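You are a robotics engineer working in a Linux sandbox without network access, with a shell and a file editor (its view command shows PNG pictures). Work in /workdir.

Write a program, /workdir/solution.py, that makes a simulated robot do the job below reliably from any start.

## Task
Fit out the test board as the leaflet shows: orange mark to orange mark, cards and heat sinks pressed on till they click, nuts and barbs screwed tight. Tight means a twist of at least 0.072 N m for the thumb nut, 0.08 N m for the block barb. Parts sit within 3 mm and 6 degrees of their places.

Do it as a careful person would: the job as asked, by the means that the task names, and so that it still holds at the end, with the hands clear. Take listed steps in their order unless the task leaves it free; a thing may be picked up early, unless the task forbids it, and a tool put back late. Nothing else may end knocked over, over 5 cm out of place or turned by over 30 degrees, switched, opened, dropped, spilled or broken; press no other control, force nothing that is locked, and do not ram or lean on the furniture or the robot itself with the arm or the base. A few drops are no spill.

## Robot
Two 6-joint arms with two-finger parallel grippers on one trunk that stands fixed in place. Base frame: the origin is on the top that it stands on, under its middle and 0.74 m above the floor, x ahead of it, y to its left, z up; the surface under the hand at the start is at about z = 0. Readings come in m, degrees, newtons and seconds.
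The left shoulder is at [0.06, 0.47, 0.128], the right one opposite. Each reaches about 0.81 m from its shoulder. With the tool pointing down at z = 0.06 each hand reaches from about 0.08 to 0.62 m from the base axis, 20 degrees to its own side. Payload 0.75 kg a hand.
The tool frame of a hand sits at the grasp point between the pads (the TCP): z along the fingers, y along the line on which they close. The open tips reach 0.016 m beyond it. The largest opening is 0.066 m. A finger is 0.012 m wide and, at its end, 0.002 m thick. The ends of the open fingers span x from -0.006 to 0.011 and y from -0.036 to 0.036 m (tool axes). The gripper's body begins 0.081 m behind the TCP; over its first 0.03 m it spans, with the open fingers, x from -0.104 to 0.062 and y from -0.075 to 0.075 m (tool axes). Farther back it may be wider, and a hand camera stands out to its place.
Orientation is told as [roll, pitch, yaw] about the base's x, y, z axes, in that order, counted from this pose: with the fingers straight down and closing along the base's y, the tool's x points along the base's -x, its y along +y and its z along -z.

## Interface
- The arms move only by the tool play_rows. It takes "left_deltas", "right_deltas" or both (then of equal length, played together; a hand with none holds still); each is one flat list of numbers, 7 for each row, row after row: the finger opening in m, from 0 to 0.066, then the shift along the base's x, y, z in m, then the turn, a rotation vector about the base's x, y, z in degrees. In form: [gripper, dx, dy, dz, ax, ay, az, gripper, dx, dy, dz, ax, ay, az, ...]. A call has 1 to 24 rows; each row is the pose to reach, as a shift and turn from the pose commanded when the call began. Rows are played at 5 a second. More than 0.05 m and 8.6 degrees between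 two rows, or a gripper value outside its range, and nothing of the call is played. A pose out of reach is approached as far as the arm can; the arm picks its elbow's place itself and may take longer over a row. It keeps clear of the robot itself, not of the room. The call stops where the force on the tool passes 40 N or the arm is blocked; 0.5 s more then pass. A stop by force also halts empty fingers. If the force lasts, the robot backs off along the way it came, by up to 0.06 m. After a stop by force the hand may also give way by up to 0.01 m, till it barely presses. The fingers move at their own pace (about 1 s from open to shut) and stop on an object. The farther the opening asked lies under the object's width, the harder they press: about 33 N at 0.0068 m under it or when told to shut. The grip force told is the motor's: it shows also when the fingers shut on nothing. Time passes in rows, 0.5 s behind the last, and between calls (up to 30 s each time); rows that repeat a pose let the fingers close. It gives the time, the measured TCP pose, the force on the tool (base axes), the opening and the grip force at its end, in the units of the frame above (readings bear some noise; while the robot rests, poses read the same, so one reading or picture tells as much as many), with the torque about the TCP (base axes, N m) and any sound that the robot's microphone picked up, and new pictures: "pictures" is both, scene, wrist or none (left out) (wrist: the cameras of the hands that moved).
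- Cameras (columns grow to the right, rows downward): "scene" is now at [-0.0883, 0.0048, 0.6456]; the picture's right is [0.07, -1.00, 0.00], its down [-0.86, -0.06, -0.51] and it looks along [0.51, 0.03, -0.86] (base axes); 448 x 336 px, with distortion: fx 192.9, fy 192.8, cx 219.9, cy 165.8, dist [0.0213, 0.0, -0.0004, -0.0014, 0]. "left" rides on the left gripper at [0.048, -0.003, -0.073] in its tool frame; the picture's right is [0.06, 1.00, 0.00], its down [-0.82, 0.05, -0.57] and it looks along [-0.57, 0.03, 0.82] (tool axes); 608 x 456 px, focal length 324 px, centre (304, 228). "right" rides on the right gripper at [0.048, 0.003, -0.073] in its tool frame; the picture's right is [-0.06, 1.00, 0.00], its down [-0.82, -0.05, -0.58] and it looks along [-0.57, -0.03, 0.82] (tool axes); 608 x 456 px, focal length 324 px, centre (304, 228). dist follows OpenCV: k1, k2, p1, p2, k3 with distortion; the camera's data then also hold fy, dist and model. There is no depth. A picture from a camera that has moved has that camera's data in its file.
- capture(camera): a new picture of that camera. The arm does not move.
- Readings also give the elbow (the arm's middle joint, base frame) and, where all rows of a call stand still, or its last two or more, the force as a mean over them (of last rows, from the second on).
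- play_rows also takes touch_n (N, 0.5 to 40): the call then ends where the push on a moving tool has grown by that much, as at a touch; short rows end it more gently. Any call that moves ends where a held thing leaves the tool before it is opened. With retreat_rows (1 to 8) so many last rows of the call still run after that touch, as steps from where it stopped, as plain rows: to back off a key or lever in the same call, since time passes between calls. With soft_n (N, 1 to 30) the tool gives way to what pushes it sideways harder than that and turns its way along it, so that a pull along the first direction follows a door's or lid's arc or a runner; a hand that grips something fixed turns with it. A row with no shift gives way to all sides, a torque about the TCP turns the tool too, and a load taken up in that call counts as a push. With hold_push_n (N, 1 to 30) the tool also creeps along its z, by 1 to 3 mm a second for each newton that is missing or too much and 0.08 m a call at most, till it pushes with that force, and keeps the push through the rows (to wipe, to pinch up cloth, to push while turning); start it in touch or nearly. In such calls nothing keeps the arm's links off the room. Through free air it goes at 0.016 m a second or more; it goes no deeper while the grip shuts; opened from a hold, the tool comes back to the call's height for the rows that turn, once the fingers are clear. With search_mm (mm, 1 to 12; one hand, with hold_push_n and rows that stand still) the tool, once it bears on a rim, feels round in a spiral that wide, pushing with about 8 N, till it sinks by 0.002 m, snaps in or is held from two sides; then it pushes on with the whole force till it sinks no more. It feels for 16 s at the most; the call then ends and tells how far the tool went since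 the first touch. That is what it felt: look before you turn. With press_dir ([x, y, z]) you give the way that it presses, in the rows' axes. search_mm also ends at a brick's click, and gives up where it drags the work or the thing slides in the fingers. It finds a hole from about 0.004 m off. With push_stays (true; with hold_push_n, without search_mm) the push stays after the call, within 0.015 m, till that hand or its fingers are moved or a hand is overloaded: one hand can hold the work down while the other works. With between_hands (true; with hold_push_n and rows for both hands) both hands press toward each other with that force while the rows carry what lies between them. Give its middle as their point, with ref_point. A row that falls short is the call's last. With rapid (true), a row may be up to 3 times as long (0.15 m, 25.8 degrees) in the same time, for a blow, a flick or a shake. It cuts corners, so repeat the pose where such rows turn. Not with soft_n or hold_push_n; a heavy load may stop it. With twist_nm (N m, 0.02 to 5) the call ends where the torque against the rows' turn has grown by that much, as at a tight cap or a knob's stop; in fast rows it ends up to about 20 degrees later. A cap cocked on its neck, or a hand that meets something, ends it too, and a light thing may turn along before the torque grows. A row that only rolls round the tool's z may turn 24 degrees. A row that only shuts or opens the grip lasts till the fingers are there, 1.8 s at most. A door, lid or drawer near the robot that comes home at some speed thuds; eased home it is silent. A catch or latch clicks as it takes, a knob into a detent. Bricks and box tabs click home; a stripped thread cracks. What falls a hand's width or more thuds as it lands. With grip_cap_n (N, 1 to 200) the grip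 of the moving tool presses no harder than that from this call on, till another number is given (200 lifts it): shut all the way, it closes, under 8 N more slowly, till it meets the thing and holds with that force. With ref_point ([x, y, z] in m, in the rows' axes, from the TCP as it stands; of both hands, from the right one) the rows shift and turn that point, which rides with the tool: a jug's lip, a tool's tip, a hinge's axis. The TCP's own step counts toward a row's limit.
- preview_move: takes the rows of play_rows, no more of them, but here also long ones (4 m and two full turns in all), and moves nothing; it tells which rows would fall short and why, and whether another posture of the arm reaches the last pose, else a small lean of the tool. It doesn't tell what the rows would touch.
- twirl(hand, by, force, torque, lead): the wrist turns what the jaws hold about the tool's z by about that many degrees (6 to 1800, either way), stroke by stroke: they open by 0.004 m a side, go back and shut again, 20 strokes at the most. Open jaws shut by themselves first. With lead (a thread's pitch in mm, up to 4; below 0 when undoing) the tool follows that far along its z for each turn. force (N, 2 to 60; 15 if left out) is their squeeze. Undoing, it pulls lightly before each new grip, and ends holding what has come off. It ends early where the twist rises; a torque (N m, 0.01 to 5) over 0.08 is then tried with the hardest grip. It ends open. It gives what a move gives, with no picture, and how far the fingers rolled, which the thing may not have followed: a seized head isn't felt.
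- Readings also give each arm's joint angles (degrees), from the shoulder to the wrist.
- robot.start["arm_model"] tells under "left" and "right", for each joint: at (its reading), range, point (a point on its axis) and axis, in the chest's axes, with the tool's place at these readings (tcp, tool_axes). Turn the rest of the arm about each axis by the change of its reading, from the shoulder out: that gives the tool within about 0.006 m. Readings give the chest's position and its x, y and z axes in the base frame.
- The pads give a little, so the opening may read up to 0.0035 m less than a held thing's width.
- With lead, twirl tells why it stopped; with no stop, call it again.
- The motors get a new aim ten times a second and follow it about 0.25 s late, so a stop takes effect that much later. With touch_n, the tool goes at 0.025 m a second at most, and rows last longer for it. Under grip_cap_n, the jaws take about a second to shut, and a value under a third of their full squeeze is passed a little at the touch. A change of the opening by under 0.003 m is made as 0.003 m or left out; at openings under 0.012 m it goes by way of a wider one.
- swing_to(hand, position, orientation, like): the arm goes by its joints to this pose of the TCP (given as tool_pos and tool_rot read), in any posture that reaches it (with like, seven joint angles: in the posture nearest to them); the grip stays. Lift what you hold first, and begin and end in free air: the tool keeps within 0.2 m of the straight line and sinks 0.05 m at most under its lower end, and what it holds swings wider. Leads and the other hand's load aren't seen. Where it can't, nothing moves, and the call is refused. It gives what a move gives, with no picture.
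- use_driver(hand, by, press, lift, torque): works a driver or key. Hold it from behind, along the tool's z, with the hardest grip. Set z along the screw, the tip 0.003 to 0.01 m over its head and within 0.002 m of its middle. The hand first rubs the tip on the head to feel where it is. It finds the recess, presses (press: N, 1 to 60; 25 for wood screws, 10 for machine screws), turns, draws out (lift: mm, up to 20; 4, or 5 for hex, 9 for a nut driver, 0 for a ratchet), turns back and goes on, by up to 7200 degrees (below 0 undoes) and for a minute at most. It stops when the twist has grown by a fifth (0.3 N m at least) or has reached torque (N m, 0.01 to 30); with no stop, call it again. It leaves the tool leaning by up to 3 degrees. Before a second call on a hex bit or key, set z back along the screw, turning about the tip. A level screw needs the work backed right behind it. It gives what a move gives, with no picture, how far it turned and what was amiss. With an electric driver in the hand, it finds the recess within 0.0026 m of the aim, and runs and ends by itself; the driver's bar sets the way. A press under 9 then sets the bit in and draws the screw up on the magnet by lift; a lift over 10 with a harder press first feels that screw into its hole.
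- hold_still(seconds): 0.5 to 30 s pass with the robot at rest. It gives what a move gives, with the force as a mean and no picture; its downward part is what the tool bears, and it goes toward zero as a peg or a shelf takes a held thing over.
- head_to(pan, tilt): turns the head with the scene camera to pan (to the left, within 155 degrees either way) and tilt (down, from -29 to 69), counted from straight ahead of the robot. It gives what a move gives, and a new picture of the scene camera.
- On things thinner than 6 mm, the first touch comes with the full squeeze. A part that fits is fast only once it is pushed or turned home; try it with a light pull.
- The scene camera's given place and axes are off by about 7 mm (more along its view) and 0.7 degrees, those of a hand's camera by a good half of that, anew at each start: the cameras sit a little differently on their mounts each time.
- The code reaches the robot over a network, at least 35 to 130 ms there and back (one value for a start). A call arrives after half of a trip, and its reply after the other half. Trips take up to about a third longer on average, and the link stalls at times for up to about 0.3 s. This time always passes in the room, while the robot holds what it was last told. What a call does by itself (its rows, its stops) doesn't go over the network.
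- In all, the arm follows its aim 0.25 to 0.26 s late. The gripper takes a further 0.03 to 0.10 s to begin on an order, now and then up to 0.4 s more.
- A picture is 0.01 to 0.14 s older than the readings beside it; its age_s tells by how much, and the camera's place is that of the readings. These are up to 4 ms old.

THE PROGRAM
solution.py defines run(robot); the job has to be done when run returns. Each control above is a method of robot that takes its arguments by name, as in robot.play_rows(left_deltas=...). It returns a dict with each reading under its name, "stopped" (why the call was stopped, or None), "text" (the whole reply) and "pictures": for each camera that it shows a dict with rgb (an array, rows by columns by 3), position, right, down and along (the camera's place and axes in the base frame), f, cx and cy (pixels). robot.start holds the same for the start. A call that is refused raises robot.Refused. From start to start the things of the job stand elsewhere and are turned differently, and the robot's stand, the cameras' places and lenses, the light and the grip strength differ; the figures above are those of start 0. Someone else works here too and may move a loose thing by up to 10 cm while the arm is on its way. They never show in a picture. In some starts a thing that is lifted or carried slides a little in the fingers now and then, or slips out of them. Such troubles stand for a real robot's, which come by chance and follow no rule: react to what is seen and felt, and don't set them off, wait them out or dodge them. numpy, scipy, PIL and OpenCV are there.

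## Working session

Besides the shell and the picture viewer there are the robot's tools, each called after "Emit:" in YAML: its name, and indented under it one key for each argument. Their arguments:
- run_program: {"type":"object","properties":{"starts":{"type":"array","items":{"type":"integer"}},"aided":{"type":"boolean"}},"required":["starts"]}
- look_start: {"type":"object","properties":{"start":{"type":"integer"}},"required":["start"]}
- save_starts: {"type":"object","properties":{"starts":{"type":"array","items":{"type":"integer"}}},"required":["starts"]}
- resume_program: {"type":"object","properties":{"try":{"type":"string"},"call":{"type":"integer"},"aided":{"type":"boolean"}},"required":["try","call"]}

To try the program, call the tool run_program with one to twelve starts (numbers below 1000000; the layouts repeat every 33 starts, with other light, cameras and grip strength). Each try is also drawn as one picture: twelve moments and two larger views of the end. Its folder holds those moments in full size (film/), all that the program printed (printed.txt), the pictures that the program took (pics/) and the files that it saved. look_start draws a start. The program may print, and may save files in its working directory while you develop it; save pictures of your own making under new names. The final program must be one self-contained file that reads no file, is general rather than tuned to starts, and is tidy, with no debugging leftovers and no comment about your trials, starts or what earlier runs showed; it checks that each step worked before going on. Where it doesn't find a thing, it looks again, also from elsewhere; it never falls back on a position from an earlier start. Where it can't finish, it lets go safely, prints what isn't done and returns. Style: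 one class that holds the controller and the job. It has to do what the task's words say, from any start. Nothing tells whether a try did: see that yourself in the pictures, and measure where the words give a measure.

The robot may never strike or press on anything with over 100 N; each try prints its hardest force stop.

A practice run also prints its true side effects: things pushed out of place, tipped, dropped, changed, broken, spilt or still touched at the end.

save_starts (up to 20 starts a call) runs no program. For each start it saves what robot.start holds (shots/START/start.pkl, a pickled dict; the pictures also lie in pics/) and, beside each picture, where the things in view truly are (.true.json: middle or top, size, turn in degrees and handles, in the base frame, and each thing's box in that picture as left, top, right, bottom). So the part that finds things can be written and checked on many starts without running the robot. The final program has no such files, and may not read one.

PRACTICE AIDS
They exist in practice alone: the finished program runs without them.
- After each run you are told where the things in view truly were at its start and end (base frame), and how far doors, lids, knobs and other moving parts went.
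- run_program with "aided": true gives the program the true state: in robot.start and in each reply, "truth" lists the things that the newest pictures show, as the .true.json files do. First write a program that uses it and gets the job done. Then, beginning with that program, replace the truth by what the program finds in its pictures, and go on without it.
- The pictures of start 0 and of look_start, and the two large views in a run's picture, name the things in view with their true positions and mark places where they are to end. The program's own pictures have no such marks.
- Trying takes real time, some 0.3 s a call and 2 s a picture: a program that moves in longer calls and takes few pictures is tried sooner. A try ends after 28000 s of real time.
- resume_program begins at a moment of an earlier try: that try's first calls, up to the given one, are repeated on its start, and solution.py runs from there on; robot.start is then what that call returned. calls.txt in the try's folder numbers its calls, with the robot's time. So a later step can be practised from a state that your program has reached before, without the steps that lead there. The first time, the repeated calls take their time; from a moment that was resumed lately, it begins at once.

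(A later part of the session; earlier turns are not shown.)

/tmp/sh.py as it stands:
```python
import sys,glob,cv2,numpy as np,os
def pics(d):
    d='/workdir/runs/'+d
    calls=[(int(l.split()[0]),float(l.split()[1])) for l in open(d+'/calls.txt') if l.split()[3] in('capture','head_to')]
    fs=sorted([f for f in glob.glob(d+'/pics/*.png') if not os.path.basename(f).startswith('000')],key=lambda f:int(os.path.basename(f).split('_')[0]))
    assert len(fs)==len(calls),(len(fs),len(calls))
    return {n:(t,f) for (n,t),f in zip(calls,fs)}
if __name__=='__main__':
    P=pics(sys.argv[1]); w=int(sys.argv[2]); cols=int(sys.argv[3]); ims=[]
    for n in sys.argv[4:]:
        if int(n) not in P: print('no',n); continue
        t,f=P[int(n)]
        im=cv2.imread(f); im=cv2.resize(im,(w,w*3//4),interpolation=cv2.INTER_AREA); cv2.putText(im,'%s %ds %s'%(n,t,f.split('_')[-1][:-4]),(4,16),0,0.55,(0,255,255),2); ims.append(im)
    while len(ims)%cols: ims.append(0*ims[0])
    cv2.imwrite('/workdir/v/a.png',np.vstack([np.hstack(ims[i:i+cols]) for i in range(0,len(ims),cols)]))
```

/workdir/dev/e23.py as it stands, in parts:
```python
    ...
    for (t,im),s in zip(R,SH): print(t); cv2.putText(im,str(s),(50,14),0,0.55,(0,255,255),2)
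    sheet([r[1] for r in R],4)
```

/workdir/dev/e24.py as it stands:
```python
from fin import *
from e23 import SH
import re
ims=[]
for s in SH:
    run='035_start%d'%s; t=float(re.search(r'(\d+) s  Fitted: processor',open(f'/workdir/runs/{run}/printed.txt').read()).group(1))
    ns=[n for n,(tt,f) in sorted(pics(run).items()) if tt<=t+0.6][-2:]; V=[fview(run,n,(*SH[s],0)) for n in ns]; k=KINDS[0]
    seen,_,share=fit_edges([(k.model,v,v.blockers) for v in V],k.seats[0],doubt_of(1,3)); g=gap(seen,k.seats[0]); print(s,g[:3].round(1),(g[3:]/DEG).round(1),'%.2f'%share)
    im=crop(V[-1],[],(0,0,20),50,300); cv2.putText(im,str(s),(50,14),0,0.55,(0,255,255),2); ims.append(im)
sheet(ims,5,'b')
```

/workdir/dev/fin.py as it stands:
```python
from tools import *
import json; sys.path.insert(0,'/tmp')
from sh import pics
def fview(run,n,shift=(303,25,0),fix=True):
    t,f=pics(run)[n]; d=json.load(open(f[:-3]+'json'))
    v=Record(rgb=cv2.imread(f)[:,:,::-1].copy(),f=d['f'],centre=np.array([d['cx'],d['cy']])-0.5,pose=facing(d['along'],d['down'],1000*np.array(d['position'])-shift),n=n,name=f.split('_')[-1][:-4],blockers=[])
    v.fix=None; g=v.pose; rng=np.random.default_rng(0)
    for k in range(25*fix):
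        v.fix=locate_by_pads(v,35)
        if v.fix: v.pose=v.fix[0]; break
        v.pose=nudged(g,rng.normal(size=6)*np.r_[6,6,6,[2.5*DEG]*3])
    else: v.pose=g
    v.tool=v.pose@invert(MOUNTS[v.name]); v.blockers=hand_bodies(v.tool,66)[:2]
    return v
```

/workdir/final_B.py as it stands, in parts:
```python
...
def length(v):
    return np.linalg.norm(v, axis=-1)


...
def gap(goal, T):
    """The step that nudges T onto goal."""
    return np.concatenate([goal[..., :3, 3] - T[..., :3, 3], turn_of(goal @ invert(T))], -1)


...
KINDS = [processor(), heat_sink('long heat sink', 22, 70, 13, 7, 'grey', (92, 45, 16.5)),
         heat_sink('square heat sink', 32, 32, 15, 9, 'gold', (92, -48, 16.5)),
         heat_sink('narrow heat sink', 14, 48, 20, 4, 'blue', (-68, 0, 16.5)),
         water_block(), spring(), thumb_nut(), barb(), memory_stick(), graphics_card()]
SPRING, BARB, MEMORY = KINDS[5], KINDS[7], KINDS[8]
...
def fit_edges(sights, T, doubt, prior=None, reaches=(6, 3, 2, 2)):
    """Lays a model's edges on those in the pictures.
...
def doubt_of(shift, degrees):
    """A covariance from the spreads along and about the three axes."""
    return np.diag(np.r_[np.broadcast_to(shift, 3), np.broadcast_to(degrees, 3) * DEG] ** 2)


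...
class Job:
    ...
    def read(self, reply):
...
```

View /workdir/v/a.png

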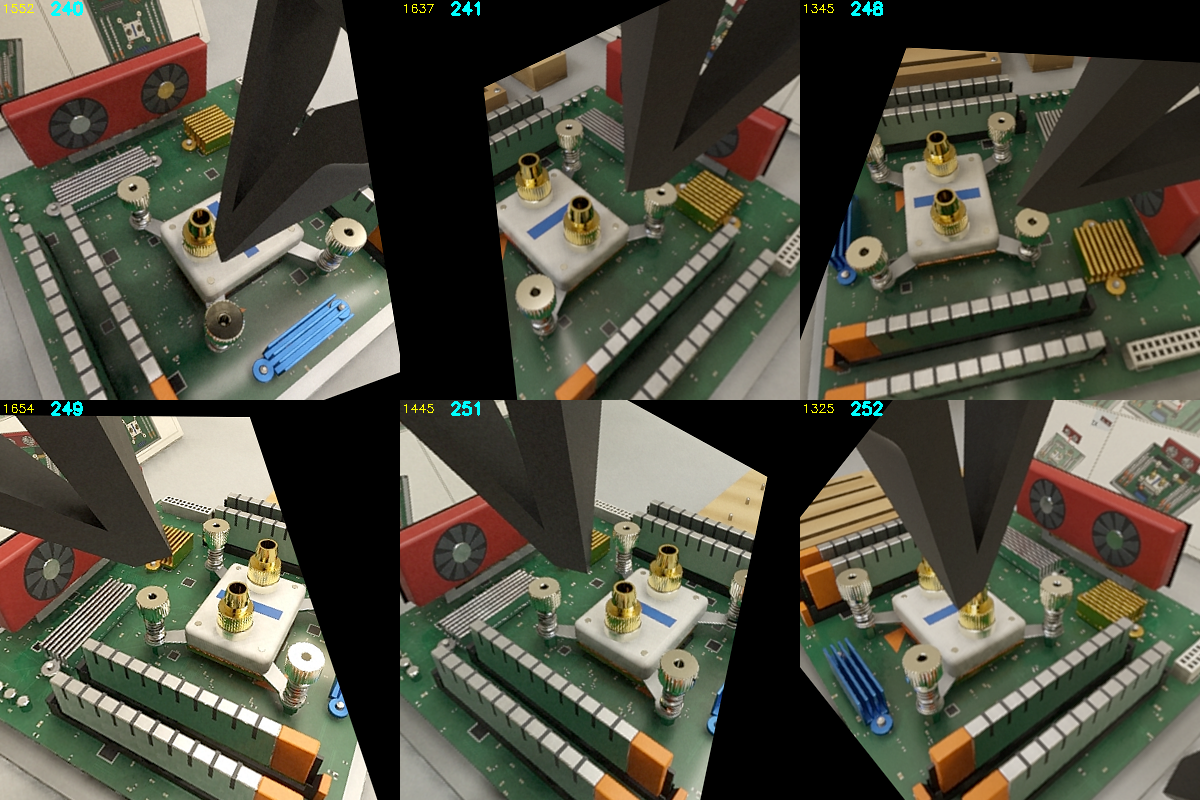

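View /workdir/v/b.png

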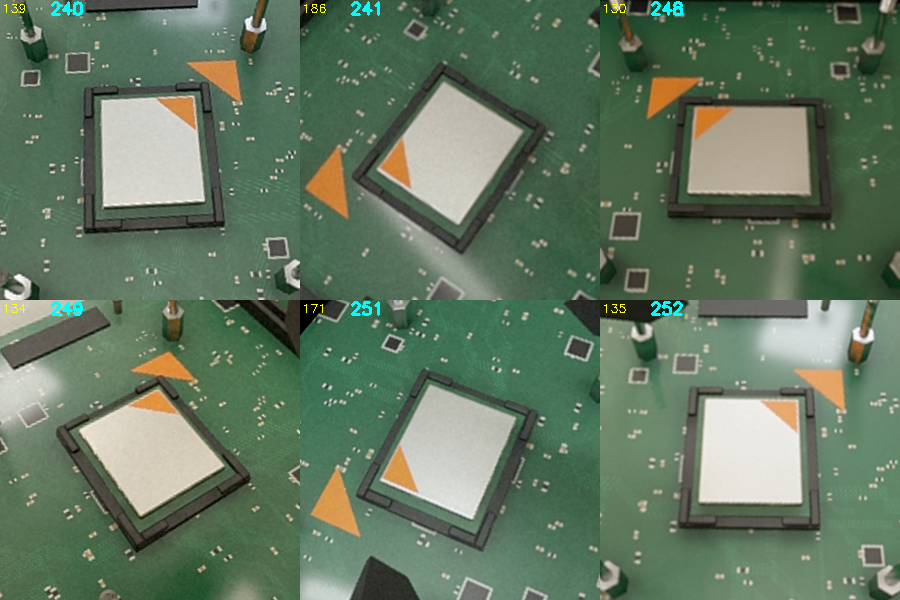

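```bash
cd /workdir; awk '$2>2200' runs/037_start249/calls.txt | grep -v play_rows | head -80; head -3 runs/037_start249/calls.txt
```

```text
1356 2200.7 s capture
1357 2200.8 s capture
1372 2220.5 s capture
1374 2223.5 s capture
1378 2232.7 s capture
1380 2236.1 s capture
1382 2238.4 s capture
1384 2240.6 s capture
1387 2247.9 s capture
1389 2250.3 s capture
1392 2257.8 s capture
1394 2260.2 s capture
1397 2267.6 s capture
1403 2275.3 s capture
1406 2285.5 s capture
1407 2285.7 s capture
1409 2288.6 s capture
1410 2288.7 s capture
1417 2297.8 s capture
1418 2298.0 s capture
1437 2326.8 s capture
1438 2326.9 s capture
1440 2329.3 s capture
1441 2329.4 s capture
1448 2338.4 s capture
1449 2338.5 s capture
1468 2373.6 s capture
1469 2373.7 s capture
1472 2379.5 s capture
1481 2390.1 s capture
1486 2402.9 s capture
1487 2403.0 s capture
1491 2415.0 s capture
1492 2415.2 s capture
1494 2417.8 s capture
1495 2418.0 s capture
1498 2422.5 s capture
1516 2452.2 s capture
1517 2452.4 s capture
1519 2454.4 s capture
1520 2454.5 s capture
1522 2456.6 s capture
1523 2456.7 s capture
1526 2462.0 s capture
1533 2479.4 s capture
1534 2479.5 s capture
1536 2483.3 s capture
1537 2483.4 s capture
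1541 2493.8 s capture
1542 2494.0 s capture
1544 2497.0 s capture
1545 2497.1 s capture
1547 2500.0 s capture
1548 2500.2 s capture
1551 2504.9 s capture
1558 2518.9 s capture
1559 2519.0 s capture
1561 2522.1 s capture
1562 2522.2 s capture
1565 2526.6 s capture
1576 2544.9 s capture
1585 2560.2 s capture
1587 2562.6 s capture
1590 2569.0 s capture
1596 2576.9 s capture
1600 2585.7 s capture
1601 2585.8 s capture
1604 2591.1 s capture
1614 2602.3 s capture
1620 2618.4 s capture
1621 2618.6 s capture
1623 2620.9 s capture
1624 2621.1 s capture
1629 2627.7 s capture
1630 2627.8 s capture
1640 2643.7 s capture
1642 2646.1 s capture
1645 2654.7 s capture
1647 2656.6 s capture
1650 2663.9 s capture
1 0.8 s swing_to
2 2.6 s play_rows
3 3.5 s swing_to
```

```bash
cd /workdir; python3 /tmp/sh.py 037_start249 320 5 1409 1410 1417 1418 1440 1441 1448 1449 1468 1469 1472 1481 1486 1487 1491 1492 1494 1495 1498 1516 1517 1522 1523 1526 1533 1536 1547 1548 1551 1565 1576 1587 1596 1600 1604
```

```text
(no output)
```

View /workdir/v/a.png

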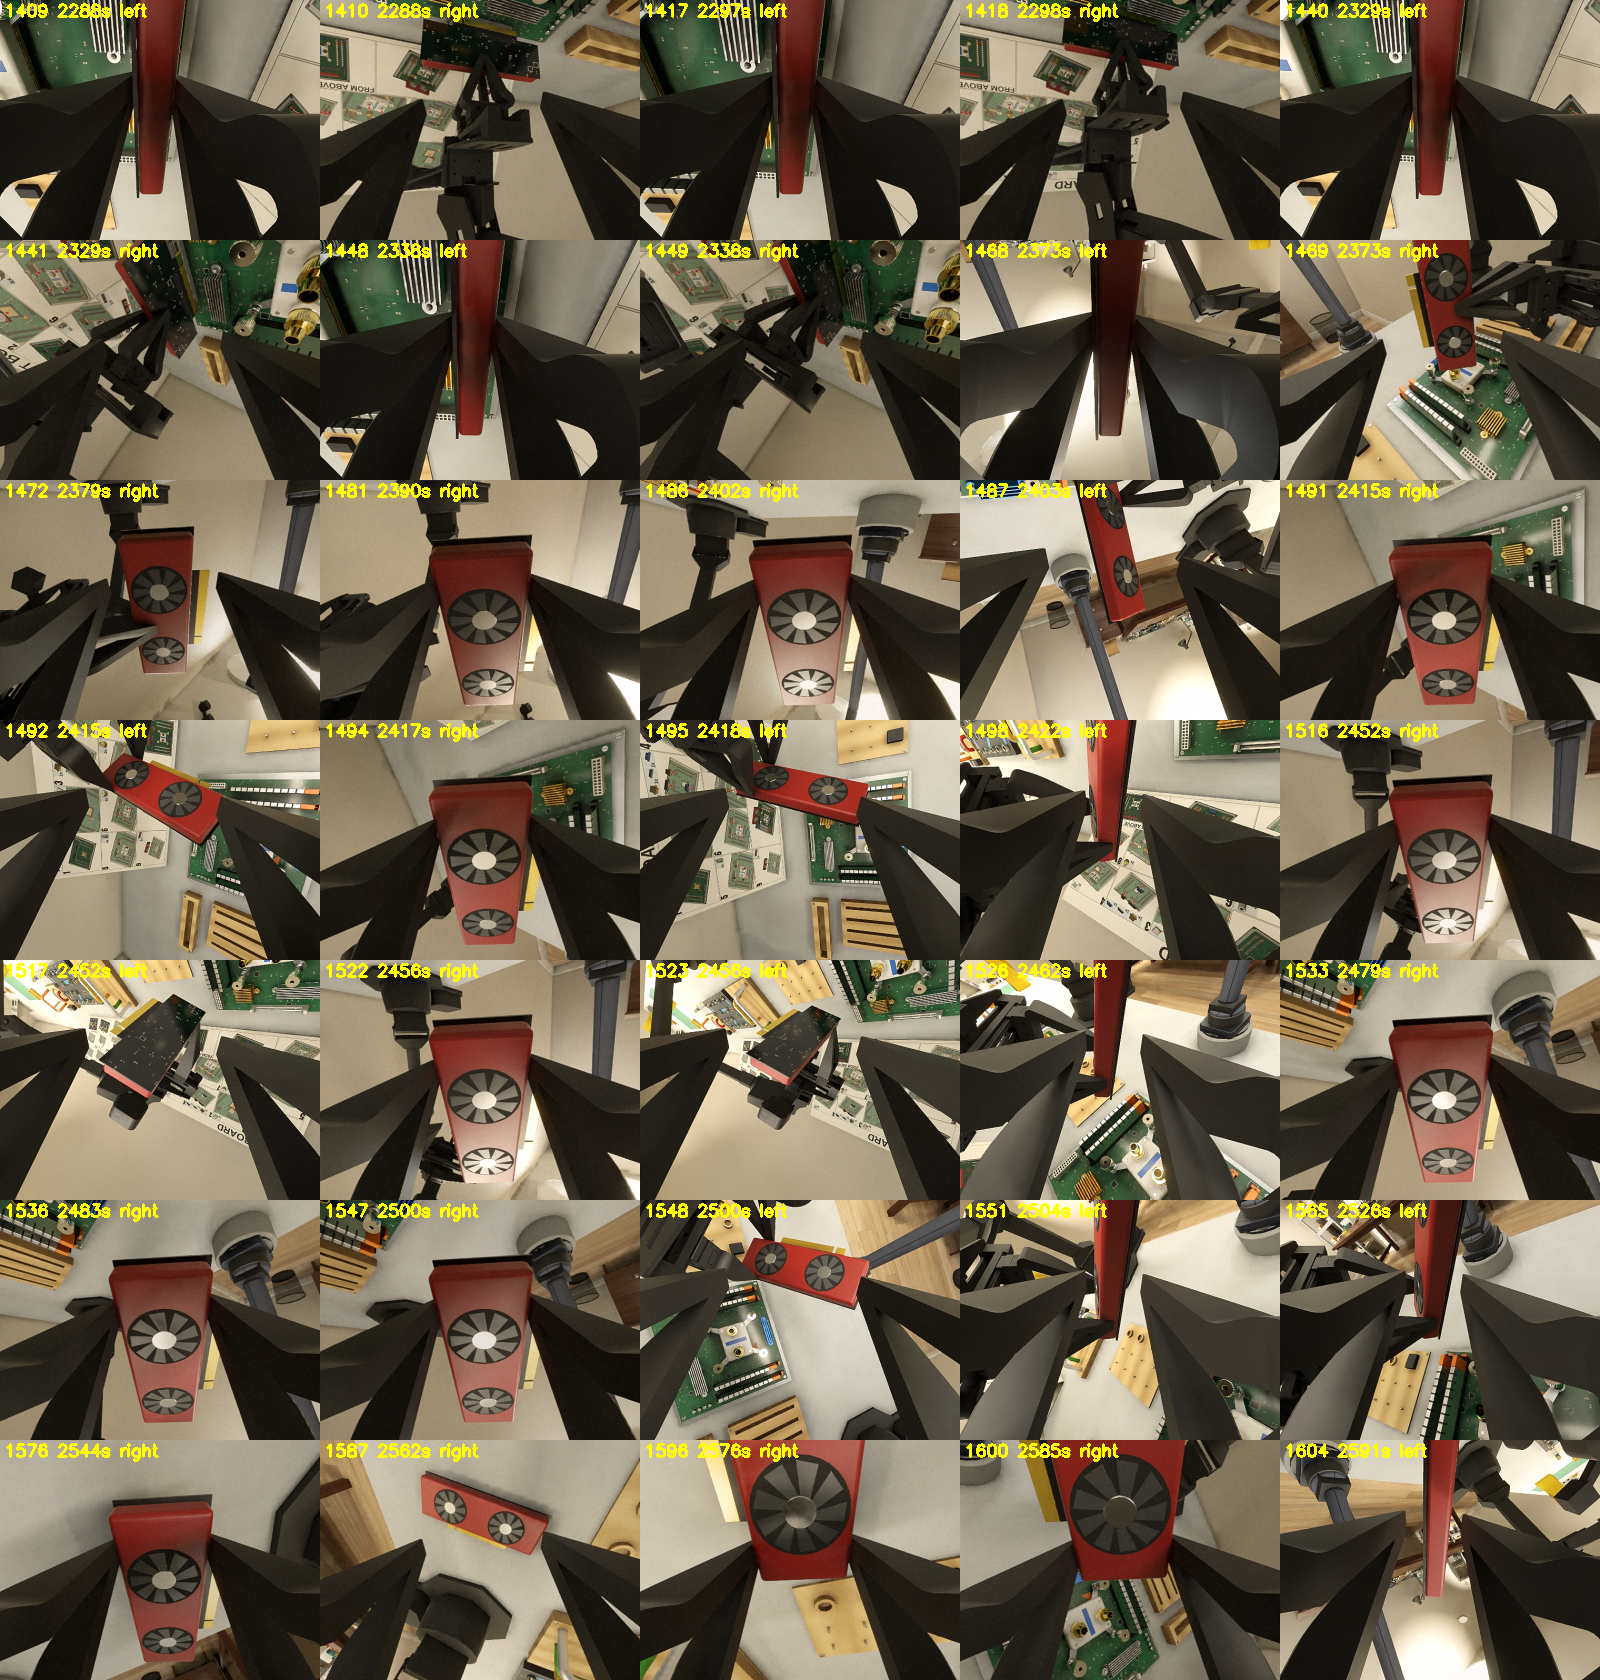

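Emit:
run_program:
  starts: [253,259,260,262]

```text
start 253: the program ran to its end; ended at 2471 s after 1513 calls; force stops 0; side effects: none; picture: runs/038_start253/film.png
truly, at the start (base frame, m): processor middle [0.255, -0.178, 0.011], turned -14.0 degrees; water block middle [0.443, -0.166, 0.014], turned 83.0 degrees; mounting spring middle [0.484, 0.083, 0.009], turned -88.0 degrees; mounting spring middle [0.372, -0.076, 0.009], turned 169.0 degrees; mounting spring middle [0.013, -0.177, 0.009], turned -43.0 degrees; mounting spring middle [0.333, -0.144, 0.013], turned -27.0 degrees; narrow heat sink middle [0.588, 0.337, 0.007], turned 73.0 degrees; long heat sink middle [0.217, 0.417, 0.007], turned -169.0 degrees; square heat sink middle [0.102, 0.239, 0.008], turned 49.0 degrees; thumb nut middle [0.119, 0.155, 0.008], turned 125.0 degrees; thumb nut middle [0.158, -0.076, 0.008], turned 116.0 degrees; thumb nut middle [0.412, -0.076, 0.008], turned -180.0 degrees; thumb nut middle [0.426, -0.259, 0.008], turned 108.0 degrees; block barb middle [0.368, -0.267, 0.01], turned 110.0 degrees; block barb middle [0.101, -0.101, 0.01], turned -37.0 degrees; memory stick middle [0.295, 0.358, 0.022], turned -90.0 degrees
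truly, at the end (base frame, m): water block middle [0.303, 0.075, 0.036], turned 90.0 degrees; mounting spring middle [0.346, 0.115, 0.038], turned -82.0 degrees; mounting spring middle [0.258, 0.115, 0.038], turned -118.0 degrees; mounting spring middle [0.346, 0.035, 0.038], turned -85.0 degrees; narrow heat sink middle [0.235, 0.075, 0.027], turned -90.0 degrees; long heat sink middle [0.395, 0.12, 0.023], turned -90.0 degrees; square heat sink middle [0.395, 0.027, 0.024], turned 90.0 degrees; thumb nut middle [0.347, 0.115, 0.055], turned 166.0 degrees; thumb nut middle [0.347, 0.035, 0.055], turned -39.0 degrees; thumb nut middle [0.259, 0.115, 0.055], turned -117.0 degrees; thumb nut middle [0.259, 0.035, 0.055], turned -169.0 degrees; block barb middle [0.303, 0.097, 0.06], turned 178.0 degrees; block barb middle [0.303, 0.053, 0.06], turned -12.0 degrees; memory stick middle [0.303, 0.153, 0.035], turned -90.0 degrees; memory stick middle [0.303, 0.177, 0.036], turned -90.0 degrees; memory stick middle [0.303, -0.003, 0.035], turned -90.0 degrees
   260 s  Fitted: processor.
   312 s  Fitted: long heat sink.
   361 s  Fitted: square heat sink.
   529 s  Fitted: narrow heat sink.
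   579 s  Fitted: water block.
   626 s  Fitted: mounting spring.
   676 s  Fitted: mounting spring.
   728 s  Fitted: mounting spring.
   822 s  Fitted: mounting spring.
   986 s  Fitted: thumb nut.
  1009 s  Setback: the thumb nut is not where it was.
  1018 s  Setback: the thumb nut is not where it was.
  1226 s  Fitted: thumb nut.
  1473 s  Fitted: thumb nut.
  1698 s  Fitted: thumb nut.
  1872 s  Fitted: block barb.
  2062 s  Fitted: block barb.
  2119 s  Fitted: memory stick.
  2171 s  Fitted: memory stick.
  2235 s  Fitted: memory stick.
  2298 s  Fitted: memory stick.
  2419 s  Fitted: graphics card.

start 259: the program ran to its end; ended at 2663 s after 1741 calls; force stops 0; side effects: none; picture: runs/038_start259/film.png
truly, at the start (base frame, m): processor middle [0.192, -0.271, 0.01], turned -8.0 degrees; water block middle [0.041, -0.174, 0.014], turned 151.0 degrees; mounting spring middle [0.331, -0.176, 0.006], turned -14.0 degrees; mounting spring middle [0.503, -0.292, 0.009], turned 26.0 degrees; narrow heat sink middle [0.469, 0.324, 0.007], turned -21.0 degrees; long heat sink middle [0.504, 0.225, 0.007], turned -163.0 degrees; square heat sink middle [0.084, 0.308, 0.008], turned -141.0 degrees; thumb nut middle [0.105, 0.013, 0.008], turned 42.0 degrees; thumb nut middle [0.381, -0.281, 0.008], turned 45.0 degrees; thumb nut middle [0.4, -0.362, 0.008], turned -169.0 degrees; thumb nut middle [0.446, -0.185, 0.008], turned -122.0 degrees; block barb middle [0.392, -0.197, 0.01], turned 46.0 degrees; block barb middle [0.464, -0.367, 0.01], turned 80.0 degrees; memory stick middle [0.245, 0.258, 0.022], turned -90.0 degrees; memory stick middle [0.245, 0.226, 0.022], turned -90.0 degrees; memory stick middle [0.245, 0.194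, 0.022], turned 90.0 degrees
truly, at the end (base frame, m): water block middle [0.254, -0.024, 0.036], turned 90.0 degrees; mounting spring middle [0.297, 0.015, 0.038], turned -99.0 degrees; mounting spring middle [0.297, -0.064, 0.038], turned 141.0 degrees; mounting spring middle [0.209, -0.064, 0.038], turned 22.0 degrees; narrow heat sink middle [0.185, -0.025, 0.027], turned 90.0 degrees; long heat sink middle [0.345, 0.02, 0.023], turned 90.0 degrees; square heat sink middle [0.345, -0.073, 0.024], turned -90.0 degrees; thumb nut middle [0.209, 0.015, 0.055], turned 147.0 degrees; thumb nut middle [0.297, -0.065, 0.055], turned -138.0 degrees; thumb nut middle [0.297, 0.015, 0.055], turned 10.0 degrees; thumb nut middle [0.209, -0.065, 0.055], turned 104.0 degrees; block barb middle [0.254, -0.046, 0.06], turned 65.0 degrees; block barb middle [0.254, -0.002, 0.06], turned 0.0 degrees; memory stick middle [0.253, 0.053, 0.035], turned -90.0 degrees; memory stick middle [0.253, -0.127, 0.036], turned -90.0 degrees; memory stick middle [0.253, -0.103, 0.035], turned -90.0 degrees
   250 s  Fitted: processor.
   283 s  Setback: stopped in row 6 (left hand): the held thing left the tool; the commanded pose is now the measured one.
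   346 s  Fitted: long heat sink.
   429 s  Fitted: square heat sink.
   646 s  Setback: stopped in row 5 (left hand): the held thing left the tool; the commanded pose is now the measured one.
   723 s  Setback: the narrow heat sink has shifted in the fingers.
   799 s  Fitted: narrow heat sink.
   848 s  Fitted: water block.
   897 s  Fitted: mounting spring.
   923 s  Setback: the mounting spring has shifted in the fingers.
   928 s  Setback: the mounting spring has shifted in the fingers.
   987 s  Fitted: mounting spring.
  1031 s  Fitted: mounting spring.
  1151 s  Fitted: mounting spring.
  1301 s  Fitted: thumb nut.
  1471 s  Fitted: thumb nut.
  1665 s  Fitted: thumb nut.
  1887 s  Fitted: thumb nut.
  2052 s  Fitted: block barb.
  2236 s  Fitted: block barb.
  2286 s  Fitted: memory stick.
  2337 s  Fitted: memory stick.
  2423 s  Fitted: memory stick.
  2511 s  Fitted: memory stick.
  2619 s  Fitted: graphics card.

start 260: the program ran to its end; ended at 2303 s after 1469 calls; force stops 0; side effects: none; picture: runs/038_start260/film.png
truly, at the start (base frame, m): processor middle [0.253, -0.167, 0.01], turned -5.0 degrees; water block middle [0.393, -0.213, 0.014], turned -93.0 degrees; mounting spring middle [0.403, -0.091, 0.009], turned -19.0 degrees; mounting spring middle [0.362, -0.079, 0.006], turned -179.0 degrees; mounting spring middle [0.226, -0.073, 0.009], turned 37.0 degrees; mounting spring middle [0.094, 0.009, 0.009], turned 1.0 degrees; narrow heat sink middle [0.038, 0.121, 0.007], turned 104.0 degrees; long heat sink middle [0.234, 0.516, 0.007], turned 126.0 degrees; square heat sink middle [0.479, 0.513, 0.008], turned -146.0 degrees; thumb nut middle [0.432, 0.052, 0.008], turned -26.0 degrees; thumb nut middle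 [0.203, -0.227, 0.012], turned 62.0 degrees; thumb nut middle [0.422, -0.013, 0.008], turned 137.0 degrees; thumb nut middle [0.272, -0.072, 0.008], turned 103.0 degrees; block barb middle [0.086, -0.151, 0.01], turned 38.0 degrees; block barb middle [0.088, -0.093, 0.01], turned 149.0 degrees; memory stick middle [0.245, 0.358, 0.022], turned -90.0 degrees
truly, at the end (base frame, m): water block middle [0.253, 0.075, 0.036], turned -90.0 degrees; mounting spring middle [0.209, 0.035, 0.038], turned -89.0 degrees; mounting spring middle [0.298, 0.115, 0.038], turned 31.0 degrees; mounting spring middle [0.208, 0.115, 0.038], turned 159.0 degrees; narrow heat sink middle [0.185, 0.075, 0.027], turned -90.0 degrees; long heat sink middle [0.345, 0.12, 0.023], turned 90.0 degrees; square heat sink middle [0.345, 0.027, 0.024], turned 90.0 degrees; thumb nut middle [0.297, 0.115, 0.055], turned 153.0 degrees; thumb nut middle [0.297, 0.035, 0.055], turned 159.0 degrees; thumb nut middle [0.209, 0.035, 0.055], turned 166.0 degrees; thumb nut middle [0.209, 0.115, 0.055], turned -126.0 degrees; block barb middle [0.253, 0.097, 0.06], turned -116.0 degrees; block barb middle [0.253, 0.053, 0.06], turned 7.0 degrees; memory stick middle [0.253, -0.003, 0.035], turned -90.0 degrees; memory stick middle [0.253, -0.027, 0.035], turned -90.0 degrees; memory stick middle [0.253, 0.177, 0.035], turned -90.0 degrees
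   290 s  Fitted: processor.
   387 s  Fitted: long heat sink.
   440 s  Fitted: square heat sink.
   537 s  Fitted: narrow heat sink.
   587 s  Fitted: water block.
   642 s  Fitted: mounting spring.
   693 s  Fitted: mounting spring.
   774 s  Fitted: mounting spring.
   857 s  Fitted: mounting spring.
  1065 s  Fitted: thumb nut.
  1269 s  Fitted: thumb nut.
  1435 s  Fitted: thumb nut.
  1613 s  Fitted: thumb nut.
  1787 s  Fitted: block barb.
  1956 s  Fitted: block barb.
  2009 s  Fitted: memory stick.
  2077 s  Fitted: memory stick.
  2133 s  Fitted: memory stick.
  2187 s  Fitted: memory stick.
  2261 s  Fitted: graphics card.

start 262: the program ran to its end; ended at 2645 s after 1693 calls; force stops 0; side effects: none; picture: runs/038_start262/film.png
truly, at the start (base frame, m): processor middle [0.244, -0.229, 0.012], turned -5.0 degrees; water block middle [0.403, -0.249, 0.014], turned -168.0 degrees; mounting spring middle [0.146, -0.068, 0.006], turned 89.0 degrees; mounting spring middle [0.245, -0.173, 0.006], turned 2.0 degrees; mounting spring middle [0.06, -0.248, 0.009], turned 42.0 degrees; mounting spring middle [0.095, -0.093, 0.009], turned 140.0 degrees; narrow heat sink middle [0.024, 0.343, 0.007], turned -13.0 degrees; long heat sink middle [0.109, 0.164, 0.007], turned -111.0 degrees; square heat sink middle [0.031, 0.273, 0.008], turned 145.0 degrees; thumb nut middle [0.131, -0.207, 0.008], turned 27.0 degrees; thumb nut middle [0.445, 0.062, 0.008], turned 25.0 degrees; thumb nut middle [0.124, 0.089, 0.008], turned -62.0 degrees; thumb nut middle [0.088, -0.182, 0.008], turned 39.0 degrees; block barb middle [0.084, -0.294, 0.01], turned 72.0 degrees; block barb middle [0.438, -0.156, 0.01], turned -69.0 degrees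; memory stick middle [0.245, 0.258, 0.022], turned -90.0 degrees
truly, at the end (base frame, m): water block middle [0.254, -0.024, 0.036], turned -90.0 degrees; mounting spring middle [0.208, -0.065, 0.038], turned -22.0 degrees; mounting spring middle [0.208, 0.015, 0.038], turned -41.0 degrees; mounting spring middle [0.297, 0.016, 0.038], turned -14.0 degrees; narrow heat sink middle [0.185, -0.025, 0.027], turned 91.0 degrees; long heat sink middle [0.345, 0.02, 0.023], turned 90.0 degrees; square heat sink middle [0.345, -0.073, 0.024], turned 90.0 degrees; thumb nut middle [0.297, -0.065, 0.055], turned 92.0 degrees; thumb nut middle [0.297, 0.015, 0.055], turned -140.0 degrees; thumb nut middle [0.209, 0.015, 0.055], turned -123.0 degrees; thumb nut middle [0.209, -0.065, 0.055], turned -171.0 degrees; block barb middle [0.254, -0.002, 0.06], turned 177.0 degrees; block barb middle [0.254, -0.046, 0.06], turned 0.0 degrees; memory stick middle [0.253, 0.053, 0.035], turned -90.0 degrees; memory stick middle [0.253, -0.127, 0.035], turned -90.0 degrees; memory stick middle [0.253, 0.077, 0.035], turned -90.0 degrees
   298 s  Fitted: processor.
   386 s  Fitted: long heat sink.
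   471 s  Fitted: square heat sink.
   507 s  Setback: the narrow heat sink is not where it was.
   649 s  Fitted: narrow heat sink.
   696 s  Fitted: water block.
   739 s  Fitted: mounting spring.
   782 s  Fitted: mounting spring.
   883 s  Fitted: mounting spring.
  1011 s  Fitted: mounting spring.
  1199 s  Fitted: thumb nut.
  1387 s  Fitted: thumb nut.
  1620 s  Fitted: thumb nut.
  1646 s  Setback: stopped in row 6 (right hand): the held thing left the tool; the commanded pose is now the measured one.
  1888 s  Fitted: thumb nut.
  2060 s  Fitted: block barb.
  2190 s  Fitted: block barb.
  2246 s  Fitted: memory stick.
  2300 s  Fitted: memory stick.
  2396 s  Fitted: memory stick.
  2498 s  Fitted: memory stick.
  2604 s  Fitted: graphics card.
```

```bash
cd /workdir; cmp solution.py final_B.py && echo same; cd dev; sed -e "s/^SH=.*/SH={253:(303,75),259:(253,-25),260:(253,75),262:(253,-25)}/" -e "s/035_start/038_start/" -e "s/135,400/135,600/" -e "s/for r in R\],4)/for r in R],2)/" e23.py > e28.py; sed -e "s/from e23/from e28/" -e "s/035_start/038_start/" -e "s/ims,5/ims,4/" e24.py > e29.py; timeout 70 ./py e28.py; timeout 30 ./py e29.py
cat > e30.py <<'EOF'
from fin import *
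import re
from e26 import SH as A
from e28 import SH as B
for pre,SH in (('037',A),('038',B)):
  for s in SH:
    run='%s_start%d'%(pre,s); txt=open(f'/workdir/runs/{run}/printed.txt').read()
    V=[fview(run,n,(*SH[s],0)) for n in sorted(pics(run))[-8:]]; V=[v for v in V if v.fix]; out=[]
    allp=[(k.model,T) for k in KINDS for T in k.seats]
    for seat in SPRING.seats:
        oth=[(m,T) for m,T in allp if length(T[:3,3]-seat[:3,3])>1]
        seen,_,share=fit_edges([(SPRING.model,v,v.blockers+oth) for v in V],seat,doubt_of(0.7,1))
        out.append('%.1fmm/%.2f'%(length(gap(seen,seat)[:3]),share))
    print(s,'springs',out,'heard',flush=True)
EOF
timeout 80 ./py e30.py
```

```text
same
start 253: 10 of 10 last pictures fixed
   memory stick   y   78 off [ 0.4 -0.1  0. ] lean 1.3 share 0.67 mark 1.6
   memory stick   y  -78 off [ 0.2  0.2 -0.2] lean 0.6 share 0.72 mark 1.8
   memory stick   y  102 off [ 0.5 -0.3  1. ] lean 1.7 share 0.71 mark 1.7
   memory stick   y -102 off [ 0.3 -0.4 -0.3] lean 1.4 share 0.71 mark 1.3
   graphics card  y   10 off [ 0.5 -0.1  1. ] lean 0.2 share 0.49 mark 0.0
start 259: 10 of 10 last pictures fixed
   memory stick   y   78 off [ 0.4 -0.   0.1] lean 0.7 share 0.63 mark 1.9
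   memory stick   y  -78 off [ 0.1 -0.4 -0.7] lean 0.6 share 0.69 mark 1.9
   memory stick   y  102 off [ 0.3 -0.1 -0.2] lean 0.8 share 0.64 mark 1.9
   memory stick   y -102 off [ 0.1 -0.5  0.3] lean 1.0 share 0.68 mark 1.8
   graphics card  y   10 off [-0.3 -0.1  0.8] lean 0.2 share 0.54 mark 0.0
start 260: 10 of 10 last pictures fixed
   memory stick   y   78 off [ 0.5 -0.4  0.3] lean 1.9 share 0.66 mark 1.8
   memory stick   y  -78 off [ 0.3 -0.3  0.1] lean 1.5 share 0.67 mark 1.4
   memory stick   y  102 off [ 0.2  0.2 -0.2] lean 0.4 share 0.63 mark 1.9
   memory stick   y -102 off [ 0.2 -0.6 -0.3] lean 2.0 share 0.67 mark 1.6
   graphics card  y   10 off [0.5 0.2 0.7] lean 0.1 share 0.51 mark 0.0
start 262: 10 of 10 last pictures fixed
   memory stick   y   78 off [ 0.2 -0.3 -0.1] lean 1.3 share 0.71 mark 1.8
   memory stick   y  -78 off [ 0.2  0.3 -0.1] lean 1.2 share 0.73 mark 1.7
   memory stick   y  102 off [0.4 0.  0.6] lean 1.1 share 0.74 mark 1.8
   memory stick   y -102 off [ 0.1 -0.5 -0.3] lean 1.0 share 0.71 mark 1.7
   graphics card  y   10 off [ 0.6 -0.5  0.6] lean 0.3 share 0.56 mark 0.0
253 [-0.1 -0.3 -0.2] [ 0.4 -0.1 -0.2] 0.73
259 [-0.   0.   0.1] [ 0.7 -0.3 -0. ] 0.70
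260 [-0.3  0.   0.2] [ 0.  -0.5 -0.1] 0.68
262 [ 0.2  0.1 -0.2] [0.8 0.2 0. ] 0.62
240 springs ['1.9mm/0.42', '1.2mm/0.34', '1.3mm/0.40', '0.9mm/0.35'] heard
241 springs ['0.8mm/0.34', '1.4mm/0.31', '0.6mm/0.43', '1.4mm/0.33'] heard
248 springs ['2.1mm/0.37', '1.7mm/0.31', '1.0mm/0.29', '1.1mm/0.30'] heard
249 springs ['1.2mm/0.28', '1.4mm/0.41', '1.0mm/0.39', '0.8mm/0.39'] heard
251 springs ['0.6mm/0.32', '1.7mm/0.32', '0.5mm/0.37', '0.5mm/0.35'] heard
252 springs ['0.9mm/0.37', '1.2mm/0.30', '1.2mm/0.37', '1.5mm/0.41'] heard
253 springs ['1.2mm/0.43', '1.1mm/0.36', '1.1mm/0.40', '1.2mm/0.44'] heard
259 springs ['1.9mm/0.43', '2.6mm/0.39', '1.0mm/0.38', '1.3mm/0.42'] heard
260 springs ['0.6mm/0.38', '1.0mm/0.42', '0.2mm/0.35', '0.5mm/0.40'] heard
262 springs ['1.8mm/0.42', '0.4mm/0.37', '0.9mm/0.36', '1.4mm/0.43'] heard
```

View /workdir/v/a.png

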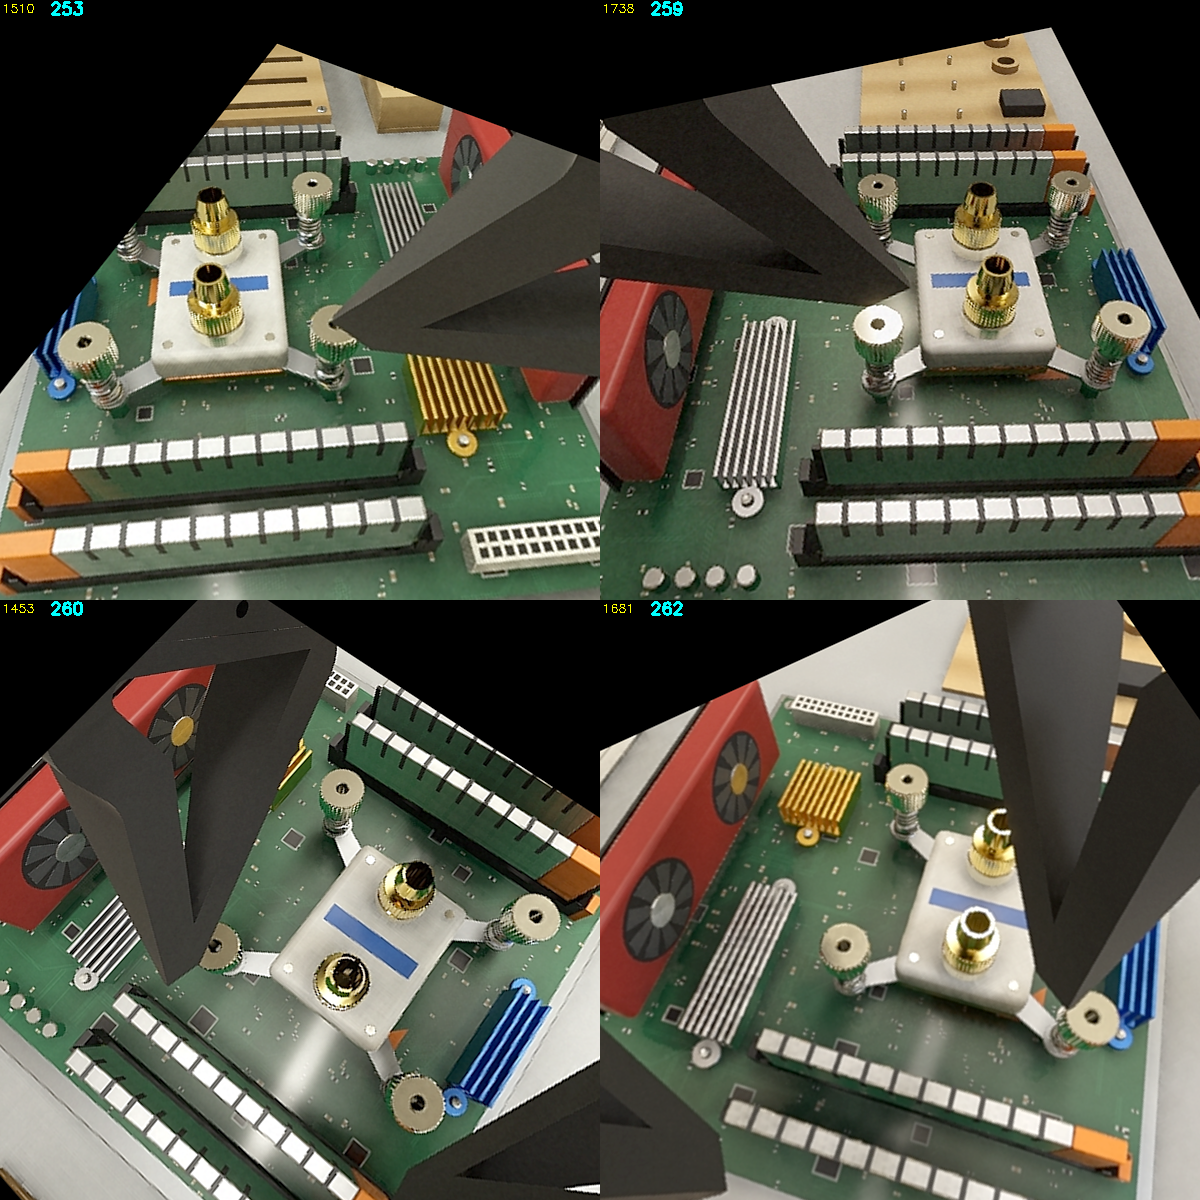

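View /workdir/v/b.png

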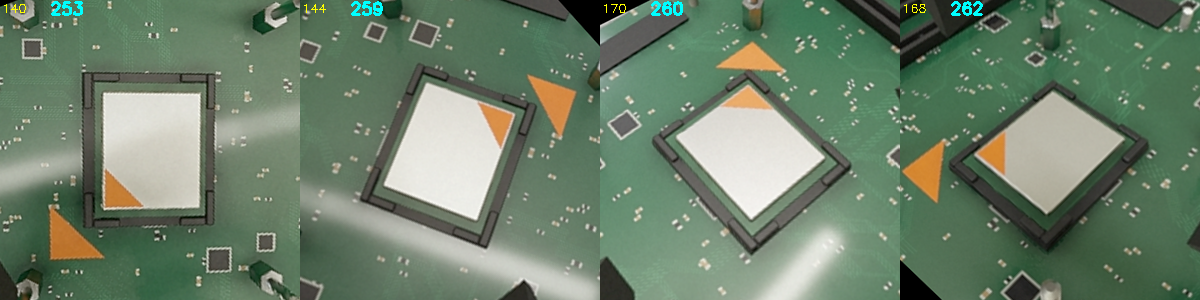

